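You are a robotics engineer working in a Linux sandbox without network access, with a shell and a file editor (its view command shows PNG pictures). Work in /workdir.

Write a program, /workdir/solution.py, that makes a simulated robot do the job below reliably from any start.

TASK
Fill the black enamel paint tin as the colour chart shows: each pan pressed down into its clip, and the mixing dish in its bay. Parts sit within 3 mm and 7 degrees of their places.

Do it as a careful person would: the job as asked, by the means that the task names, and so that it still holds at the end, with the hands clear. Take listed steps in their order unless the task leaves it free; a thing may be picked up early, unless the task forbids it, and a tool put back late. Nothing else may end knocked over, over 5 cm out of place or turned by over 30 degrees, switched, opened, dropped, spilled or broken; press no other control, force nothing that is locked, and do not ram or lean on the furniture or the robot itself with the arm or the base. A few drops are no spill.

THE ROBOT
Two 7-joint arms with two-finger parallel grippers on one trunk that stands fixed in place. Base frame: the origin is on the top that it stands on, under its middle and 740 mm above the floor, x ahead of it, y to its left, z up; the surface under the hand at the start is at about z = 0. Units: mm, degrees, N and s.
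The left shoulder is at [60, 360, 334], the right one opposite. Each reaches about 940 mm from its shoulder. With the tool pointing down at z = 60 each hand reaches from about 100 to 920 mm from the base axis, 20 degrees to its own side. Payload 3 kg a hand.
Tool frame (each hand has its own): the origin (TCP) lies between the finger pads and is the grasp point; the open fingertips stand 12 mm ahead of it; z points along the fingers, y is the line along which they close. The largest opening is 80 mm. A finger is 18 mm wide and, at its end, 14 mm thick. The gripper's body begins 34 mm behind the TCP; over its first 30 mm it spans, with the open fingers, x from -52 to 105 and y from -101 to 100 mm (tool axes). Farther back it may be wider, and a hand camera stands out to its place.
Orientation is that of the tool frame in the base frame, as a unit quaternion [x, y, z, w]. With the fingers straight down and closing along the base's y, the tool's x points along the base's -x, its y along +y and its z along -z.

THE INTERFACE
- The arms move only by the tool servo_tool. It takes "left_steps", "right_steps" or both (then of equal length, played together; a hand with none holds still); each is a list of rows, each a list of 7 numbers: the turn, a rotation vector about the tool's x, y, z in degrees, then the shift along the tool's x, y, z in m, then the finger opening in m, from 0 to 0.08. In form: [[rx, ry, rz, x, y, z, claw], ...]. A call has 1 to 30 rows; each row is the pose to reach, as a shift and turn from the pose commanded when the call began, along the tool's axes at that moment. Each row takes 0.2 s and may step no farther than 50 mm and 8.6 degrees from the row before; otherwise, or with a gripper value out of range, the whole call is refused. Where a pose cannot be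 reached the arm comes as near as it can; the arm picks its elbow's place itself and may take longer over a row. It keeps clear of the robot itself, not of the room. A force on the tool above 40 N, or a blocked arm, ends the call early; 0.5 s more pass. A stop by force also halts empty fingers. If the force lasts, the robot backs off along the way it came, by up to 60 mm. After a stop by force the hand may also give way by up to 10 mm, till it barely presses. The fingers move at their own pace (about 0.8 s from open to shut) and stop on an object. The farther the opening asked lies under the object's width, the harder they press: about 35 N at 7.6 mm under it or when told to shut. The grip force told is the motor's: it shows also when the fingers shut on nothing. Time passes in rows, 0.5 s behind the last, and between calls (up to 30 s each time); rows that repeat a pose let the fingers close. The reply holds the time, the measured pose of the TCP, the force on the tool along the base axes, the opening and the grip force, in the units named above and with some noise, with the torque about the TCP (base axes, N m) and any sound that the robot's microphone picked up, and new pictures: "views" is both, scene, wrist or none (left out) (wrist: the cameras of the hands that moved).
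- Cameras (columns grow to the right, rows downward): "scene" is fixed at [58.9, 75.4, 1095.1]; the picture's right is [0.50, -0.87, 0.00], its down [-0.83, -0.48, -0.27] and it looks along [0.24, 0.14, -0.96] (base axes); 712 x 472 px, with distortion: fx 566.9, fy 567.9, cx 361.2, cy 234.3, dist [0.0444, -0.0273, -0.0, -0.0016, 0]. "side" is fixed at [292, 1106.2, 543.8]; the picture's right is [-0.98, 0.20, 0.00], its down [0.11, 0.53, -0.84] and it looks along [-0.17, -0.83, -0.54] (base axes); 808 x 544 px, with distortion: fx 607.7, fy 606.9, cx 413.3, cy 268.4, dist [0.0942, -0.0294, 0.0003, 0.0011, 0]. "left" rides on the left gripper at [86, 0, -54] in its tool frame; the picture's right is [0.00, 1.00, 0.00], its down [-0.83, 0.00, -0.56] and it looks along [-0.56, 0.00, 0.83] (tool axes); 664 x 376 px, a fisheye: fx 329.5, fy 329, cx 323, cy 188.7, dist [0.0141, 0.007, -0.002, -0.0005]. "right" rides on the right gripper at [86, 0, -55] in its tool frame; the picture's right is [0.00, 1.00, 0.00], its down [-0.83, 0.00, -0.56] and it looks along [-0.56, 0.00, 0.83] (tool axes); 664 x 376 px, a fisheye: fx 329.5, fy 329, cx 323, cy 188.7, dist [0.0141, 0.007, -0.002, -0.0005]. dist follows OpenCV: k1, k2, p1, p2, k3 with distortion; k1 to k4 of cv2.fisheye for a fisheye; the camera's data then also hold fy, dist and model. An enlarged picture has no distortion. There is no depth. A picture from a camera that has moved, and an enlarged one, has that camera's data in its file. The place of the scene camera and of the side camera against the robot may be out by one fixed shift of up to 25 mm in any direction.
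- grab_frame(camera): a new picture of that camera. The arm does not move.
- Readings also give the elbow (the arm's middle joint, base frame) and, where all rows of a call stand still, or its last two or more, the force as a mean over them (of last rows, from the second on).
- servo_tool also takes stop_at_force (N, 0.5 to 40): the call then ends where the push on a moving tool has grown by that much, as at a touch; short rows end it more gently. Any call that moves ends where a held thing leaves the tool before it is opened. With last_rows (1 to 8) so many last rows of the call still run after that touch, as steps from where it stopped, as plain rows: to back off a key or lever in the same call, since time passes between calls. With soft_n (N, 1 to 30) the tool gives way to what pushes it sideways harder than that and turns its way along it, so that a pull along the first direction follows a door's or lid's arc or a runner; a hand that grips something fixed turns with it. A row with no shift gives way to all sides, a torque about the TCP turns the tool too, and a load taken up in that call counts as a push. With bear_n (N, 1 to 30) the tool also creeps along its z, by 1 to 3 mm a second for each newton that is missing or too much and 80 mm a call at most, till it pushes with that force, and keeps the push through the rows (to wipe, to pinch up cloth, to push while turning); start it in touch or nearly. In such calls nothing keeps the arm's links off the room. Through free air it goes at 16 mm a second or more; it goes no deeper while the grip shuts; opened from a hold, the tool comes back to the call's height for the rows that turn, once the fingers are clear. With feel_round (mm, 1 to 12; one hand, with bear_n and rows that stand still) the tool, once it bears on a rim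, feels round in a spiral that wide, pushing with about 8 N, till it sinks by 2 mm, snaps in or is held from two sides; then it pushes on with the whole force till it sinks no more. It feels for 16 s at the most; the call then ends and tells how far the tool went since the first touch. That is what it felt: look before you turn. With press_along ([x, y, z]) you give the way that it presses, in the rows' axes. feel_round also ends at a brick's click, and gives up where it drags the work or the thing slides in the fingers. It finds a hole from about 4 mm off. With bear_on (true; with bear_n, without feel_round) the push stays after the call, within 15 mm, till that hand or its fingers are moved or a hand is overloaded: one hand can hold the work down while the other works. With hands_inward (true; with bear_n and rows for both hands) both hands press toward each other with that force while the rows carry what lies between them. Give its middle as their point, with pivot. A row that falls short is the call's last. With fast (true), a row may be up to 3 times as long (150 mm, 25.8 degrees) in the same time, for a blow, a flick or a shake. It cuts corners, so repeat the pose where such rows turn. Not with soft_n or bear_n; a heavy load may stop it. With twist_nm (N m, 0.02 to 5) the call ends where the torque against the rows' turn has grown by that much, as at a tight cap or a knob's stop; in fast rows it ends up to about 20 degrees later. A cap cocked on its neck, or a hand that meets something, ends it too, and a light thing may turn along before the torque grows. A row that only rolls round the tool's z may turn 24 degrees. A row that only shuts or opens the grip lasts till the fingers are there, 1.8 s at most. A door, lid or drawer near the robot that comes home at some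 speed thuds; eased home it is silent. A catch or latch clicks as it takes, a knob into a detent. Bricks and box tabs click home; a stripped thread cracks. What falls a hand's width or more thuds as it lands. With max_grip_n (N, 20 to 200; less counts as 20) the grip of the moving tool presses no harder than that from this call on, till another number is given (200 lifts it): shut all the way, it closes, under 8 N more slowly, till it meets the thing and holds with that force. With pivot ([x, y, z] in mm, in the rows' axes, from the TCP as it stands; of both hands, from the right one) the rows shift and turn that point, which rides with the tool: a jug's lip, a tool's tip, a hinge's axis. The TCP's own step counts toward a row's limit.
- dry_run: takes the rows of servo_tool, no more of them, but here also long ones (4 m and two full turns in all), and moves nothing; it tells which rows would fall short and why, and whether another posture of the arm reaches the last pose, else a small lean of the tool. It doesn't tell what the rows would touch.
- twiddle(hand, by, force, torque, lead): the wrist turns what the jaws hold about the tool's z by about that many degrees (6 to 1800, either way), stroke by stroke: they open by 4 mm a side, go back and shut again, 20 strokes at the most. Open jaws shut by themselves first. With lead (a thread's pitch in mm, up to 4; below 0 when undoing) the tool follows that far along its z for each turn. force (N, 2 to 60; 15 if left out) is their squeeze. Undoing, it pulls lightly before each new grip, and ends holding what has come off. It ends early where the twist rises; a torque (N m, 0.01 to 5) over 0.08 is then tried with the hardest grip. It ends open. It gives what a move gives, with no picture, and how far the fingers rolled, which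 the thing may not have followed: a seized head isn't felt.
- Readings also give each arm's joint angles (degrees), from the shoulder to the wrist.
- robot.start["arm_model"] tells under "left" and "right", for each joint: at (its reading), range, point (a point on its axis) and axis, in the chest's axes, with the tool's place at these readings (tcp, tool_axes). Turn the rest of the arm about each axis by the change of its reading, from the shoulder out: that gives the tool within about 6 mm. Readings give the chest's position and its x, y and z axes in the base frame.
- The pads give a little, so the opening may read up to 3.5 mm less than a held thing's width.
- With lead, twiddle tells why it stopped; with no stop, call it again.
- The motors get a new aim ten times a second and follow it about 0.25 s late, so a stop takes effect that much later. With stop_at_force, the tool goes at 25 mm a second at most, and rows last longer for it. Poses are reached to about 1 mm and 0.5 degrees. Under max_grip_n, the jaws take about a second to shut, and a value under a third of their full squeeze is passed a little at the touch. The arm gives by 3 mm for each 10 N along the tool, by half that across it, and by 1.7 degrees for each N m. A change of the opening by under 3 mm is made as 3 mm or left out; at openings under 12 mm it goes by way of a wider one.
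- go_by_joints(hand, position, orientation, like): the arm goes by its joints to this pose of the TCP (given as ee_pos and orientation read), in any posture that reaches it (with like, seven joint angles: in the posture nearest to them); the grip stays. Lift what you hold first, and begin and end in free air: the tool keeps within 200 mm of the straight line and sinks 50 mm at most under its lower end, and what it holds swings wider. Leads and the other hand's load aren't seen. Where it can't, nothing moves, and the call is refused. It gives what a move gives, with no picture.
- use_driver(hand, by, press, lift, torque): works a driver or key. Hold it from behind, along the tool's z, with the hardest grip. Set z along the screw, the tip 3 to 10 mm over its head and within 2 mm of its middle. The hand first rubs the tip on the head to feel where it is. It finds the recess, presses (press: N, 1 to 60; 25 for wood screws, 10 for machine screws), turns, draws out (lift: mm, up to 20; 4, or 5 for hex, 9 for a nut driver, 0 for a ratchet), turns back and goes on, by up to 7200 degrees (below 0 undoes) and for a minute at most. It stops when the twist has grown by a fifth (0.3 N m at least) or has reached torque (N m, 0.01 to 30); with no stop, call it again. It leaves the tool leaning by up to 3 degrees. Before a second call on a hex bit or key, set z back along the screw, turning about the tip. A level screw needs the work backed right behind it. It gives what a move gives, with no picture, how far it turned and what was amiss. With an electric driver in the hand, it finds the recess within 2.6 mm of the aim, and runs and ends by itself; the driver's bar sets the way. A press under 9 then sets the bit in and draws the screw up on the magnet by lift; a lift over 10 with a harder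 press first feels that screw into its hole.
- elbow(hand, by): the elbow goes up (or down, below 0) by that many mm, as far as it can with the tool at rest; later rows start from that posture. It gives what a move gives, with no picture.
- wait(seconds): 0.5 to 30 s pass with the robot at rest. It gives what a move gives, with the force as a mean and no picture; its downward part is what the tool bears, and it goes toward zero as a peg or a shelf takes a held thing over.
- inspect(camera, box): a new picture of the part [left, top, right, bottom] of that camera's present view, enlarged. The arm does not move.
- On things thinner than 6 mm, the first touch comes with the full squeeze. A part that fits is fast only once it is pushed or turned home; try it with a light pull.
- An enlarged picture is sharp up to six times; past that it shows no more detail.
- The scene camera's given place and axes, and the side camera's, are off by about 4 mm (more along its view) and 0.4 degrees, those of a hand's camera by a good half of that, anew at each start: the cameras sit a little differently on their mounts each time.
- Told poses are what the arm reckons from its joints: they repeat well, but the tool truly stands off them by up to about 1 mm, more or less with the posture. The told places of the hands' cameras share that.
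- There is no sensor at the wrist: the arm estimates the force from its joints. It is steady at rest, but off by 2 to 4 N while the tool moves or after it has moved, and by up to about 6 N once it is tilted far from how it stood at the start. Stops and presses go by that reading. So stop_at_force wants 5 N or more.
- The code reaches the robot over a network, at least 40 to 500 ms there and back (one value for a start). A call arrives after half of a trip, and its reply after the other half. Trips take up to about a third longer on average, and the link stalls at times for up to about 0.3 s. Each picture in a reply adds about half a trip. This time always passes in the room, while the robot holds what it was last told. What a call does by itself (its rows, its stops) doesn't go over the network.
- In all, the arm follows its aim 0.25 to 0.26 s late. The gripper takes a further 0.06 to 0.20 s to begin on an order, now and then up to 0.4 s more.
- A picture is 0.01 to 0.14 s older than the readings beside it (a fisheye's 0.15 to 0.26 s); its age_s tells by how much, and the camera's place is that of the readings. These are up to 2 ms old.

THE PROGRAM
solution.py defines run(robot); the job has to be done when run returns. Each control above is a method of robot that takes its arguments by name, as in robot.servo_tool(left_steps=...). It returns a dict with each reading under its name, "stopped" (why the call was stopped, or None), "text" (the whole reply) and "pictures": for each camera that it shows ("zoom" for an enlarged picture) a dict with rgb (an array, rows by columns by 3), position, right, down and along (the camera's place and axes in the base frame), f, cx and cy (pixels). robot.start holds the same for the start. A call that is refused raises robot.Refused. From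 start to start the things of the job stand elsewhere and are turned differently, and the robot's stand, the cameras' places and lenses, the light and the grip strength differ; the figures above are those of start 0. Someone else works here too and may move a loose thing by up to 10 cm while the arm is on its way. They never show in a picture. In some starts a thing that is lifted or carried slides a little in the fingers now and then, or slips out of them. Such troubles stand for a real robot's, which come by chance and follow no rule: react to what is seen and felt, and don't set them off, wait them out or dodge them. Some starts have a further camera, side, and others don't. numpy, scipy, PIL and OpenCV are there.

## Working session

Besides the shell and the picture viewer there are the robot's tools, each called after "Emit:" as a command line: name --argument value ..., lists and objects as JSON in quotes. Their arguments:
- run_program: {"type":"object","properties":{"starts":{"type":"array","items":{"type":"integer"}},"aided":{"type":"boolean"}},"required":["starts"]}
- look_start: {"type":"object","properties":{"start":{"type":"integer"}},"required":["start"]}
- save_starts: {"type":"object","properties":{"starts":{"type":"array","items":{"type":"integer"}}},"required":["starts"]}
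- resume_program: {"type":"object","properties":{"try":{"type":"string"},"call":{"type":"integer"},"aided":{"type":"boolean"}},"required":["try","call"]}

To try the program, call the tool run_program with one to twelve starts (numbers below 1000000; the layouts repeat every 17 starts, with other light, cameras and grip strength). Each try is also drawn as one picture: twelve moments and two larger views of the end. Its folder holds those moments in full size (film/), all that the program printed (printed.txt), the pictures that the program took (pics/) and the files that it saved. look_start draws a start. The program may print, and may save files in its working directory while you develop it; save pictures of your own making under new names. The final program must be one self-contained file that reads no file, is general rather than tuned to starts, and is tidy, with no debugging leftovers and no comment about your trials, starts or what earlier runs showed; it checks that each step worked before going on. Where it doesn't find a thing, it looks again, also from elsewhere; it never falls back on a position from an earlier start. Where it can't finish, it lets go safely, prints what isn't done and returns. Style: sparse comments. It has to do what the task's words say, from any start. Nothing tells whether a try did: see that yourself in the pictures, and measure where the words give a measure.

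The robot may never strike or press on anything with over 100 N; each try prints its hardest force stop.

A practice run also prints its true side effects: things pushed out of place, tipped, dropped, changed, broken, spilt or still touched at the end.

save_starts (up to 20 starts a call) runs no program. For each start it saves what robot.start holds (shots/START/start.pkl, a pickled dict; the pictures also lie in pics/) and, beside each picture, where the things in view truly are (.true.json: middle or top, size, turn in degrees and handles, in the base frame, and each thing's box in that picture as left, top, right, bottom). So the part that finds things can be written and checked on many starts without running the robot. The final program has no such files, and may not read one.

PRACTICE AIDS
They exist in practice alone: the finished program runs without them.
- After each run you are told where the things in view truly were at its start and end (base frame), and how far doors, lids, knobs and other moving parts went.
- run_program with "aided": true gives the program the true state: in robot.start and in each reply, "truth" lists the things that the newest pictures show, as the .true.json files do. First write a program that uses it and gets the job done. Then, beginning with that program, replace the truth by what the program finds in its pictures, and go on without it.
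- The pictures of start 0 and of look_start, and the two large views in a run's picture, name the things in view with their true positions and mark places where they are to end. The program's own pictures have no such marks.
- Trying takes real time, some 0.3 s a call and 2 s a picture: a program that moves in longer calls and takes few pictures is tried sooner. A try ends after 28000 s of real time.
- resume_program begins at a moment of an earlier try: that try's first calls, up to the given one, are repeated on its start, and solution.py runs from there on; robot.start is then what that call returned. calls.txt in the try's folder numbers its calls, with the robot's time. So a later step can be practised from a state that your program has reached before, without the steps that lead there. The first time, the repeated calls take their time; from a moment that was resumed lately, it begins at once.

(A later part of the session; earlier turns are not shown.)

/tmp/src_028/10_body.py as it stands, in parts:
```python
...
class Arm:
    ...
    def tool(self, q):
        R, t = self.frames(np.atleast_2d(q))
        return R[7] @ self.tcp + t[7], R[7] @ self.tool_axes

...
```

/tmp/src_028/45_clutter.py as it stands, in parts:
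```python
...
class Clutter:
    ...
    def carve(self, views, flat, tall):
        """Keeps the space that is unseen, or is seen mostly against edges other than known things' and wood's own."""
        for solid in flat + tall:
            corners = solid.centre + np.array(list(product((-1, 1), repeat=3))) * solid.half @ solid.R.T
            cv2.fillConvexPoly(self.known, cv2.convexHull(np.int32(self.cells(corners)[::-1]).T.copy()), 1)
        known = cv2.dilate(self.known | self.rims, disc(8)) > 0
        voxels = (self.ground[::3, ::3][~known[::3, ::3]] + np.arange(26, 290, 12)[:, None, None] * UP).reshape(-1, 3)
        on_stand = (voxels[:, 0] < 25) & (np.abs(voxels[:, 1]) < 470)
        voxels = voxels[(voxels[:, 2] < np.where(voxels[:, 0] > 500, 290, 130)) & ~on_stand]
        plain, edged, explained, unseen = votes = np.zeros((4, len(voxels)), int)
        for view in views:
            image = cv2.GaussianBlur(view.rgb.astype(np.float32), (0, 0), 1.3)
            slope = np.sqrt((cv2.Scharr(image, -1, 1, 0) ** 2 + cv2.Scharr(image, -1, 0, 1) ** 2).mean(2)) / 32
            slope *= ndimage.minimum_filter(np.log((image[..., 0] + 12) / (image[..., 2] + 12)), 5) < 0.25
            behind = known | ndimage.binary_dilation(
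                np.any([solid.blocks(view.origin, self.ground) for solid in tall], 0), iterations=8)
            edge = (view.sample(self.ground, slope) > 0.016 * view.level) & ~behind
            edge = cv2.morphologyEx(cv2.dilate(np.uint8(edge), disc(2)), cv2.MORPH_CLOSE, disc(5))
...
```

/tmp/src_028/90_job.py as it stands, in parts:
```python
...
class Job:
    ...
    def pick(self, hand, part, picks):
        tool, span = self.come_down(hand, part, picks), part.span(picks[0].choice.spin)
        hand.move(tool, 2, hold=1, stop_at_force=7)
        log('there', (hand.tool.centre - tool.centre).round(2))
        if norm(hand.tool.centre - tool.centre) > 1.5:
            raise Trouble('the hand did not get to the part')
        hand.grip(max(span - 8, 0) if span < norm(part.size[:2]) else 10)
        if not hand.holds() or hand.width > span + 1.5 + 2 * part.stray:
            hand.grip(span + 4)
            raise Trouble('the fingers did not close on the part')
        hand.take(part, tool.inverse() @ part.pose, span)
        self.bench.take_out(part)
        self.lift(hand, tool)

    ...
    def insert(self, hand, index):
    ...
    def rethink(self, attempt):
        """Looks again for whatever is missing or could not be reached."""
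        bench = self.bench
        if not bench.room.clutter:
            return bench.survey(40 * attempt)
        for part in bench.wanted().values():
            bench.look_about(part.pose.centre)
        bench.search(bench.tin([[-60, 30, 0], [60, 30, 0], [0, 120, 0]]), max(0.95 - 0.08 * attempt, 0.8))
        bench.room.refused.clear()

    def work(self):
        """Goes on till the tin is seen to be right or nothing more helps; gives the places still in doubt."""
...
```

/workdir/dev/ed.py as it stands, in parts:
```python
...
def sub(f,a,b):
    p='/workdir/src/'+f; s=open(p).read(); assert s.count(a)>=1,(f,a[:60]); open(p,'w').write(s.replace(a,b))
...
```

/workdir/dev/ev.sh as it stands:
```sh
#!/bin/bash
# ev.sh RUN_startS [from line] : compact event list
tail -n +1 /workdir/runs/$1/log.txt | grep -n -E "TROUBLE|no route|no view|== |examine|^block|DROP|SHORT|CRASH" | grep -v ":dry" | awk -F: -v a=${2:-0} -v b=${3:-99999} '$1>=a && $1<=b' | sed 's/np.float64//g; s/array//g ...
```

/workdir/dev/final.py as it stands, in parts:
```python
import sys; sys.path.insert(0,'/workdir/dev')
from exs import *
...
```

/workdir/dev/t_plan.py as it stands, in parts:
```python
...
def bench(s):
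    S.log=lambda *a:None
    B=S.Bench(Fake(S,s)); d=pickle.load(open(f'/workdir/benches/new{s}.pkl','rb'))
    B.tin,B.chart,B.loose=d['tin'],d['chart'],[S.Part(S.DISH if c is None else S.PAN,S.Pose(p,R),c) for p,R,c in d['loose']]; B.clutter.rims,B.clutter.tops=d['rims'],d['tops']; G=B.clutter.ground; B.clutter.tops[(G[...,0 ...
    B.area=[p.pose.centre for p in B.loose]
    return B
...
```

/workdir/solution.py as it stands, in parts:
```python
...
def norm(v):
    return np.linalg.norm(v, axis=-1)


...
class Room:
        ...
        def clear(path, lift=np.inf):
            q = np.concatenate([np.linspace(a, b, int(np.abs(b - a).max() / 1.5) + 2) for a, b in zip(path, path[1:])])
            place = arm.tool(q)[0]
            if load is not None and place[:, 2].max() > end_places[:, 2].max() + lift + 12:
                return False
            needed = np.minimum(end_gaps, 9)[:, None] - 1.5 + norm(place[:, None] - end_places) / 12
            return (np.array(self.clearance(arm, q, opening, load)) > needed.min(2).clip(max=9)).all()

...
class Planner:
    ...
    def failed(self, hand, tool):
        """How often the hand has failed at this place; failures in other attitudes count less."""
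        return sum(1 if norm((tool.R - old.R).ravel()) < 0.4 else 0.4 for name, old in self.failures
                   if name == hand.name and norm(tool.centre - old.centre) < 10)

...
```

```bash
cd /workdir && sed -n 595,660p runs/028_start113/log.txt | sed 's/np.float64//g; s/Grasp//' | cut -c1-175; for r in 025_start79 025_start62 021_start62; do [ -d runs/$r ] && { echo "--- $r"; dev/ev.sh $r | tr '|' '\n' | grep -A2 -E "(stage|slide) 0 " | tr '\n' '|'; echo; }; done
```

```text
== stage 0 left (spin=255, lean=55, shift=4, depth=5.2, margin=4.0) 47 [139.  432.6  -0. ] [260. 290.   0.]
    754.4 l [267.6  30.6  68.8] w 39.8 q 2 19 50 149 -40 33 -182 F [0.3, -0.9, -0.2]  
    758.3 l [437.9 118.3 110.6] w 39.8 q 12 13 23 137 -31 45 -132 F [0.9, -0.2, -0.5]  
    760.2 l [347.3 350.7  99.4] w 39.8 q 18 9 -13 147 -1 64 -92 F [1.3, -0.3, -0.3]  
    762.1 l [256.6 370.3 141.7] w 39.8 q 22 4 -50 157 28 82 -52 F [1.9, 2.7, -1.1]  
    763.3 l [154.7 479.1  86.7] w 39.8 q 18 17 -60 161 13 68 -37 F [1.3, 2.3, -0.2]  
    764.8 l [152.4 462.   50.1] w 39.8 q 18 35 -59 160 42 72 -27 F [2.1, 1.8, 0.3]  
picture 102 left zoom
sight [139.  432.6  -0. ] [138.45 431.62  -0.  ] 170.8 20 0.78
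    766.9 l [142.7 440.9  34.7] w 39.8 q 17 36 -53 162 47 69 -29 F [1.1, 1.4, 0.2]  
    769.2 l [142.8 440.4  22.8] w 39.8 q 14 39 -50 161 49 69 -30 F [1.5, 2.2, 0.0]  
there [1.26 1.92 1.63]
TROUBLE the hand did not get to the part 
    770.6 l [144.  442.3  38.3] w 39.8 q 17 35 -54 163 46 69 -28 F [0.9, 2.2, 0.5]  
    772.1 l [154.1 465.1  61.9] w 39.8 q 20 33 -63 161 40 73 -25 F [1.5, 1.7, 0.4]  
    774.4 l [242.2 435.8 189. ] w 39.8 q -15 -9 -32 159 20 86 -10 F [2.1, 1.8, 0.9]  
    776.5 l [173.7 509.5 345.7] w 39.8 q -54 -52 0 157 1 98 5 F [0.1, 1.3, -1.1]  
picture 103 left whole
picture 104 left zoom
find tin 0.18 [228.5 572.5   1.8]
== stage 0 left (spin=255, lean=55, shift=4, depth=5.2, margin=4.0) 62 [138.9 432.2   0. ] [260. 290.   0.]
    788.1 l [241.5 460.4 190.7] w 39.8 q -24 -13 -25 160 17 82 -6 F [1.1, 2.3, 1.0]  
    790.1 l [152.1 461.7  50.2] w 39.8 q 4 24 -50 162 32 64 -18 F [2.4, 1.9, 0.4]  
picture 105 left zoom
sight [138.9 432.2   0. ] [138.88 431.21   0.13] 170.8 20 0.78
dry left hand would fall short: row 4 (row 4: the arm would meet the robot's body; short by 4.0 mm and 0.0 degrees; another posture of the arm reaches the last pose)
    792.1 l [143.5 440.2  34.5] w 39.8 q 2 26 -44 164 37 61 -21 F [1.6, 1.8, -0.7]  
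    794.3 l [143.3 440.7  22.1] w 39.8 q 0 30 -41 163 40 60 -23 F [2.1, 1.1, 0.9]  
there [0.73 1.29 0.93]
TROUBLE the hand did not get to the part 
    795.8 l [143.4 441.7  37.4] w 39.8 q 2 25 -45 164 36 61 -20 F [2.4, 1.9, -0.3]  
    797.2 l [153.4 464.1  60.4] w 39.8 q 5 21 -52 162 28 65 -15 F [1.3, 0.8, -0.4]  
    799.5 l [239.  425.9 205.5] w 39.8 q -15 -20 -26 162 13 84 -11 F [1.4, 1.1, -0.7]  
    801.5 l [176.8 456.1 345.9] w 39.8 q -34 -61 -1 161 -2 103 -5 F [1.2, 0.3, -1.6]  
picture 106 left whole
picture 107 left zoom
find tin 0.18 [226.2 571.8   0.4]
== stage 0 left (spin=255, lean=55, shift=4, depth=5.2, margin=4.0) 107 [138.6 432.5  -0. ] [260. 290.   0.]
    819.1 l [242.2 419.4 201.7] w 39.8 q -15 -17 -25 161 15 84 -12 F [2.1, 1.5, 0.5]  
    821.1 l [151.6 462.1  50.2] w 39.8 q 3 24 -49 162 32 65 -18 F [0.6, 1.6, 0.2]  
picture 108 left zoom
sight [138.6 432.5  -0. ] [138.83 431.44   0.26] 170.9 20 0.78
dry left hand would fall short: row 4 (row 4: the arm would meet the robot's body; short by 4.0 mm and 0.0 degrees; another posture of the arm reaches the last pose)
    823.2 l [142.6 440.6  34.5] w 39.8 q 2 26 -44 164 37 61 -21 F [1.5, 2.2, 0.2]  
    825.4 l [142.4 440.   22.6] w 39.8 q 0 29 -41 163 40 60 -23 F [1.3, 2.4, -0.4]  
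there [-0.09  0.37  1.43]
    826.7 l [142.4 439.9  22.6] w 17.9 q 0 29 -41 163 40 60 -23 F [1.3, 2.3, -0.4]  
picture 109 left zoom
    828.4 l [142.5 440.6  36. ] w 17.9 q 2 26 -44 164 36 61 -20 F [1.7, 2.0, -0.6]  
    829.7 l [152.5 463.3  51.5] w 17.9 q 3 23 -49 162 31 64 -17 F [1.0, 2.3, -0.2]  
    831.4 l [269.2 322.   75.6] w 17.9 q 24 9 -41 166 57 64 2 F [0.1, 1.6, -0.1]  
    832.4 l [268.8 322.6  50.4] w 17.9 q 23 18 -37 163 63 65 -3 F [0.5, 1.3, 0.2]  
    833.8 l [262.2 298.5  47.6] w 17.9 q 25 17 -34 165 68 64 -3 F [2.9, 2.2, -0.5]  
    837.4 l [262.7 298.2  28.4] w 17.9 q 23 23 -32 162 72 65 -7 F [1.1, 1.3, 0.9] stopped in row 15 (left hand): the force on the tool changed by as much as was asked; the com
    838.5 l [262.7 298.2  28.4] w 40.2 q 23 23 -32 162 72 65 -7 F [1.0, 1.3, 0.6]  
    839.7 l [262.6 298.4  40.6] w 40.2 q 24 19 -33 164 69 64 -5 F [0.6, 0.9, -0.9]  
    840.5 l [262.5 298.6  42.5] w 40.2 q 24 18 -33 164 69 64 -4 F [1.4, 1.7, -0.3]  
    841.8 l [268.5 322.2  57.4] w 40.2 q 22 15 -38 164 61 65 -1 F [0.9, 0.6, -0.6]  
    844.1 l [337.3 288.8 226. ] w 40.2 q 10 -22 1 156 5 69 8 F [1.5, -0.1, -1.1]  
picture 110 left whole
picture 111 left zoom
find tin 0.57 [292.   60.9   1.5]
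   old 188 0.56 new 188 0.56
== direct 0 right (spin=0, lean=0, shift=0, depth=5.2, margin=4.0) 6 [259.4 287.7   6. ]
    847.4 r [ 366.2 -359.3  641.7] w 33.5 q 0 -35 0 105 0 110 -44 F [-1.1, 1.0, 0.8]  
    849.8 l [366.9 359.4 642.2] w 40.2 q 0 -35 0 105 0 109 -44 F [0.5, -1.2, -0.6]  
--- 025_start79
595:== stage 0 left s255l55 45 [138.1 434.1 0 ] [280 310 0]|626:== direct 0 right s0l0 6 [279.1 309.2 6 ]|660:== direct 16 right s0l10 10 [ 316.9 -194.8 6 ]|
--- 021_start62
545:== stage 0 left s255l55 51 [139.4 431.4 0 ] [280 290 0]|555:SHORT [1.6 2.8 2.2]|561:SHORT [-0.1 -0.3 -4.1]|
```

```bash
cd /workdir && sed -n 137,177p runs/028_start112/log.txt | grep -E "seat|held|tin |sight|there" | cut -c1-110; echo; sed -n 615,658p runs/028_start116/log.txt | grep -E "seat|held|tin |sight|there" | cut -c1-110; echo; sed -n 592,625p runs/028_start107/log.txt | sed 's/np.float64//g; s/Grasp//' | cut -c1-150
```

```text
sight [495.6  94.4   0. ] [496.48  94.79  -0.26] 114.0 20 0.87
there [0.6  0.07 0.13]
held 1.25 0.22 0.16 
tin [297.04 262.11   0.  ] -93.3 40 0.64
seat 8 [0.63 0.5  7.13]
held 1.25 0.21 0.17 
find tin 0.51 [296.5 263.1  -0.1]

sight [133.1  -7.4   0. ] [132.96  -7.3    0.33] 79.0 20 0.78
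there [-0.16  0.04  0.21]
held 1.25 0.27 0.22 
tin [291.45 358.53   0.  ] -77.47 22 0.73
seat 8 [-0.23 -0.29  6.11]
held 1.25 0.26 0.21 
find tin 0.43 [290.2 358.9  -0.4]

    756.5 r [ 367.1 -360.1  642. ] w 33.9 q 0 -35 0 105 0 109 -44 F [0.2, 0.6, 0.3]  
    758.5 l [496.9 279.3 336.7] w 16.0 q 12 -16 3 135 -13 64 -37 F [-0.2, 0.9, -0.3]  
    760.6 l [366.9 360.5 642.2] w 16.0 q 1 -35 0 105 0 109 -44 F [1.3, 0.0, 0.0]  
    763.6 r [538.4  -7.3 352.4] w 33.9 q 20 13 21 98 -14 78 -62 F [1.2, 0.4, 0.1]  
    766.6 r [197.2 311.5  60.8] w 33.9 q 34 61 48 91 -29 47 -79 F [1.6, 0.0, 0.4]  
picture 102 right zoom
sight [183.2 314.6   0. ] [184.49 314.56  -0.21] 167.5 20 0.79
    768.6 r [189.  312.9  34.3] w 33.9 q 36 63 46 90 -30 45 -79 F [1.2, 0.8, 1.1]  
    770.4 r [189.4 313.1  27.9] w 33.9 q 37 64 46 90 -31 45 -79 F [0.3, 1.7, 1.0]  
SHORT [ 0.8 -0.5  6.6]
there [ 0.75 -0.54  6.56]
TROUBLE the hand did not get to the part 
    771.5 r [189.5 313.2  31.9] w 33.9 q 36 63 46 90 -31 45 -79 F [1.2, 1.0, 0.2]  
SHORT [  0.1   0.1 -10. ]
    773.0 r [199.3 311.3  65.9] w 33.9 q 34 60 48 91 -29 47 -80 F [0.9, 0.7, -0.3]  
    776.6 r [284.1 356.5 156.1] w 33.9 q 53 53 24 67 -5 65 16 F [0.7, -0.3, 0.5]  
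    778.6 r [248.6 332.4 225.7] w 33.9 q 63 42 8 71 17 75 64 F [1.1, 1.3, -0.9]  
picture 103 right whole
picture 104 right zoom
find tin 0.63 [305.5 157.6   0.8]
   old 200 0.66 new 200 0.66
== slide 13 right Touch(spin=210, lean=30, roll=12, shift=0) 14 [184.9 314.3   0. ] [189. 300.   0.]
    785.4 r [248.6 332.5 225.4] w 80.0 q 63 42 8 71 17 75 64 F [0.9, 1.2, -0.7]  
    787.7 r [289.7 368.8 183.5] w 80.0 q 55 59 26 52 -7 77 60 F [0.9, 0.7, 0.1]  
    789.0 r [216.2 276.9  73.9] w 80.0 q 45 64 41 68 -18 84 61 F [1.5, 0.7, 0.2]  
picture 105 right zoom
sight [184.9 314.3   0. ] [183.69 313.88  -0.22] 167.6 20 0.85
    791.2 r [202.4 266.2  48.5] w 80.0 q 44 64 40 73 -19 80 62 F [1.1, 0.5, 0.2]  
    794.9 r [203.  266.7  36.4] w 80.0 q 45 65 40 72 -19 79 62 F [0.9, 1.7, 1.6] stopped in row 15 (right hand): the force on the tool changed by as m
    796.0 r [202.7 267.1  36. ] w 79.5 q 45 65 40 73 -19 78 62 F [1.7, 0.2, 4.6]  
    798.2 r [207.  253.   35.9] w 79.8 q 43 63 40 77 -19 77 61 F [0.5, 0.9, 4.1]  
    799.7 r [207.4 251.6  48.4] w 80.0 q 42 62 40 78 -18 78 61 F [1.4, 0.9, -0.6]  
    801.0 r [219.3 262.8  72.4] w 80.0 q 43 62 40 73 -18 82 61 F [1.3, 0.0, -0.3]  
    803.1 r [283.7 207.9 146.1] w 80.0 q 52 38 13 89 11 77 56 F [0.8, 1.1, -0.9]  
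```

```bash
cd /workdir && python3 - <<'EOF'
import sys
sys.path.insert(0,'/workdir/dev')
from ed import *
sub('90_job.py', "        if norm(hand.tool.centre - tool.centre) > 1.5:\n", "        if norm(hand.tool.centre - tool.centre) > min(1.5 + self.planner.failed(hand, tool), 3):\n")
sub('90_job.py', "        bench.room.refused.clear()\n", "        bench.room.refused.clear()\n        self.planner.failures.clear()\n")
EOF
dev/final.sh && wc -l solution.py && awk 'length>120' solution.py; grep -n -E "log\(|keep\(|pickle|open\(|traceback|truth" solution.py; python3 -m pyflakes solution.py 2>&1 | head; python3 - <<'EOF'
import ast,collections,re
src=open('/workdir/solution.py').read(); t=ast.parse(src)
names=collections.Counter(re.findall(r'[A-Za-z_]\w*',src))
defs=[n.name for n in ast.walk(t) if isinstance(n,(ast.FunctionDef,ast.ClassDef))]
print('unused defs',[d for d in defs if names[d]<2])
for f in ast.walk(t):
    if isinstance(f,(ast.FunctionDef,ast.Module)):
        st={n.id for n in ast.walk(f) if isinstance(n,ast.Name) and isinstance(n.ctx,ast.Store)}
        ld={n.id for n in ast.walk(f) if isinstance(n,ast.Name) and isinstance(n.ctx,ast.Load)}
        if isinstance(f,ast.FunctionDef): st|={a.arg for a in f.args.args}
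        if u:=st-ld-{'_','self'}: print(getattr(f,'name','module'),u)
at={n.attr for n in ast.walk(t) if isinstance(n,ast.Attribute) and isinstance(n.ctx,ast.Store)}-{n.attr for n in ast.walk(t) if isinstance(n,ast.Attribute) and isinstance(n.ctx,ast.Load)}
print('attrs never read',at)
for n in ast.walk(t):
    if isinstance(n,(ast.Import,ast.ImportFrom)):
        for a in n.names:
            if names[a.asname or a.name]<2: print('import',a.name)
EOF
grep -n "^\s*#" solution.py | cut -c1-150; cat src/10_body.py | head -80
```

```text
built final
1935 solution.py
706:        uneven = [np.abs(np.log(top / np.median(top))).clip(max=0.15).mean() for top in tops if len(top) > 100]
735:    light = cv2.GaussianBlur(np.log(view.sample(points).sum(2) + 30.0), (0, 0), 1.5)
771:        warmth = np.log(colour[..., 0] / colour[..., 2])
773:        strip &= warmth > np.log(np.median((view.rgb[..., 0] + 12.0) / (view.rgb[..., 2] + 12.0))) + 0.2
792:            slope *= ndimage.minimum_filter(np.log((image[..., 0] + 12) / (image[..., 2] + 12)), 5) < 0.25
python3.13: No module named pyflakes
unused defs ['__call__', '__matmul__']
module {'stray', 'unseen', 'CELL', 'HEIGHTS', 'posture'}
carve {'unseen'}
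opening {'part'}
attrs never read set()
39:# ---------------------------------------------------------------- the robot's shape and reach
47:# Links 1 to 6 as capsules, with the arm stretched straight up from its foot.
199:# ---------------------------------------------------------------- obstacles and ways round them
349:# ---------------------------------------------------------------- pictures
407:# ---------------------------------------------------------------- finding shapes by their edges
534:# ---------------------------------------------------------------- the things of the job
538:# Even white paint is darker than this share of the bare pan's brightness.
541:# The tin's x runs toward the dish, its y toward the hinge. Places 0 to 7 are the hinge row, 16 is the bay.
557:# A pan that lies paint down, and one on its side with the paint toward its x.
560:# The chart is a leaning A3 card; its x runs along its foot, its y up its face.
594:    # The swatches repeat, so the card's ends must tell which column is which.
820:# ---------------------------------------------------------------- driving a hand
1000:# ---------------------------------------------------------------- what lies where
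1350:# ---------------------------------------------------------------- choosing grasps
1353:# A part held by its sides has to be let go this far above its place, as the fingers then meet the tin's rim.
1604:# ---------------------------------------------------------------- the job
# ---------------------------------------------------------------- the robot's shape and reach

def beads(a, b, radius, gap=0.8):
    a, b = np.array(a, float), np.array(b, float)
    count = int(np.ceil(norm(b - a) / (gap * radius))) + 1
    return [[*p, radius] for p in np.linspace(a, b, count)]


# Links 1 to 6 as capsules, with the arm stretched straight up from its foot.
LINKS = [
    (1, (0, 0, 170), (0, 0, 250), 58), (1, (0, -20, 270), (0, -72, 333), 57),
    (2, (0, 20, 333), (0, 72, 333), 57), (2, (0, 45, 385), (0, 0, 445), 56), (2, (0, 0, 490), (0, 0, 490), 57),
    (3, (0, 0, 535), (0, 0, 575), 57), (3, (40, 30, 612), (82, 56, 649), 55),
    (4, (82, -56, 649), (40, -30, 688), 55), (4, (0, 0, 725), (0, 0, 765), 56),
    (5, (0, 0, 800), (0, 25, 835), 54), (5, (0, 65, 875), (0, 92, 985), 36), (5, (0, 40, 1033), (0, 82, 1033), 48),
    (6, (0, 0, 1033), (-45, 0, 1033), 47), (6, (-88, 0, 995), (-88, 0, 1045), 47)]
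HAND = np.array(
    beads((0, 0, -165), (0, 0, -135), 45) + beads((0, -62, -128), (0, 62, -128), 33)
    + beads((0, -72, -92), (0, 72, -92), 29) + beads((0, -80, -68), (0, 80, -68), 23)
    + beads((0, -85, -52), (0, 85, -52), 18) + beads((-10, -93, -43), (-10, 93, -43), 9, 2.5)
    + beads((10, -93, -43), (10, 93, -43), 9, 2.5) + [[0, y, -108, 18] for y in (-88, 88)]
    + [[-45, y, z, 8] for y in (-8, 8) for z in (-52, -66, -80)]
    + beads((40, 0, -95), (72, 0, -80), 9) + [[92, 0, -69, 21]])
FINGER = np.array(
    [[x, y, z, 1] for x, z in ((-8.2, 11.2), (0, 11.2), (8.2, 11.2), (-8.2, 3), (8.2, 3), (-8.2, -6), (8.2, -6))
     for y in (1, 7.5, 14)] + [[x, 14, -13, 6] for x in (-4, 4)] + [[0, 17, -27, 11]], float)


def hand_balls(opening):
    finger = FINGER + [0, opening / 2, 0, 0]
    return np.concatenate([HAND, finger, finger * [1, -1, 1, 1]])


def hand_corners(opening):
    """The points of a hand that the arms' own control keeps off the arms' bases."""
    body = [(93.1, 10.5, -51.6), (105.7, 10.1, -70.1), (-48.8, 14.5, -46.5), (-47.5, 16, -94)]
    paired = [(13.9, 92.3, -38.6), (13.9, 97.6, -60.8), (28.4, 79.5, -125.4)]
    fingers = [(x, opening / 2 + y, z) for x, thick, z in ((7.5, 12.9, 9.1), (7.3, 16.3, -7.2)) for y in (0, thick)]
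    return np.array([(x, y * share, z) for x, y, z in body for share in (-1, 0, 1)]
                    + [(x * side, y * share, z) for x, y, z in paired for side in (-1, 1) for share in (-1, 0, 1)]
                    + [(x * side, y * share, z) for x, y, z in fingers for side in (-1, 1) for share in (-1, 1)])


class Solid:
    """A box with rounded upright edges."""

    def __init__(self, centre, size, R=np.eye(3), rounding=0.0, margin=0.0):
        self.centre, self.half, self.R = np.array(centre, float), np.array(size) / 2, R
        self.rounding, self.margin = rounding, margin

    def distance(self, points):
        d = np.abs((points - self.centre) @ self.R) - self.half + [self.rounding, self.rounding, 0]
        flat = norm(np.maximum(d[..., :2], 0)) + np.minimum(d[..., :2].max(-1), 0) - self.rounding
        outside = np.hypot(np.maximum(flat, 0), np.maximum(d[..., 2], 0))
        return outside + np.minimum(np.maximum(flat, d[..., 2]), 0) - self.margin

    def blocks(self, eye, points):
        """Whether the box stands between the eye and each point."""
        start, way = (eye - self.centre) @ self.R, (points - eye) @ self.R + 1e-9
        one, other = (-self.half - start) / way, (self.half - start) / way
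        return np.minimum(one, other).max(-1).clip(0) < np.maximum(one, other).min(-1).clip(max=1)


class Arm:
    def __init__(self, name, model, chest):
        self.name = name
        self.low, self.high = np.array(model['range'], float).T
        self.points = np.array(model['point']) + chest
        self.axes = np.array(model['axis']) / norm(np.array(model['axis']))[:, None]
        self.tcp = np.array(model['tcp']) + chest
        self.tool_axes = Rotation.from_matrix(np.array(model['tool_axes']).T).as_matrix()
        R, t = self.frames(-np.array([model['at']], float))
        self.tcp, self.tool_axes = R[7][0] @ self.tcp + t[7][0], R[7][0] @ self.tool_axes
        self.points = np.array([R[i][0] @ self.points[i] + t[i][0] for i in range(7)])
        self.axes = np.array([R[i][0] @ self.axes[i] for i in range(7)])
        self.foot = self.points[0] * [1, 1, 0]
        self.sense = np.sign(self.axes[0, 2])
        balls = [(link, ball) for link, a, b, radius in LINKS for ball in beads(a, b, radius)]
        self.link = np.array([link for link, _ in balls])
        self.body = np.array([ball for _, ball in balls]) * [1, self.sense, 1, 1] + [*self.foot, 0]
```

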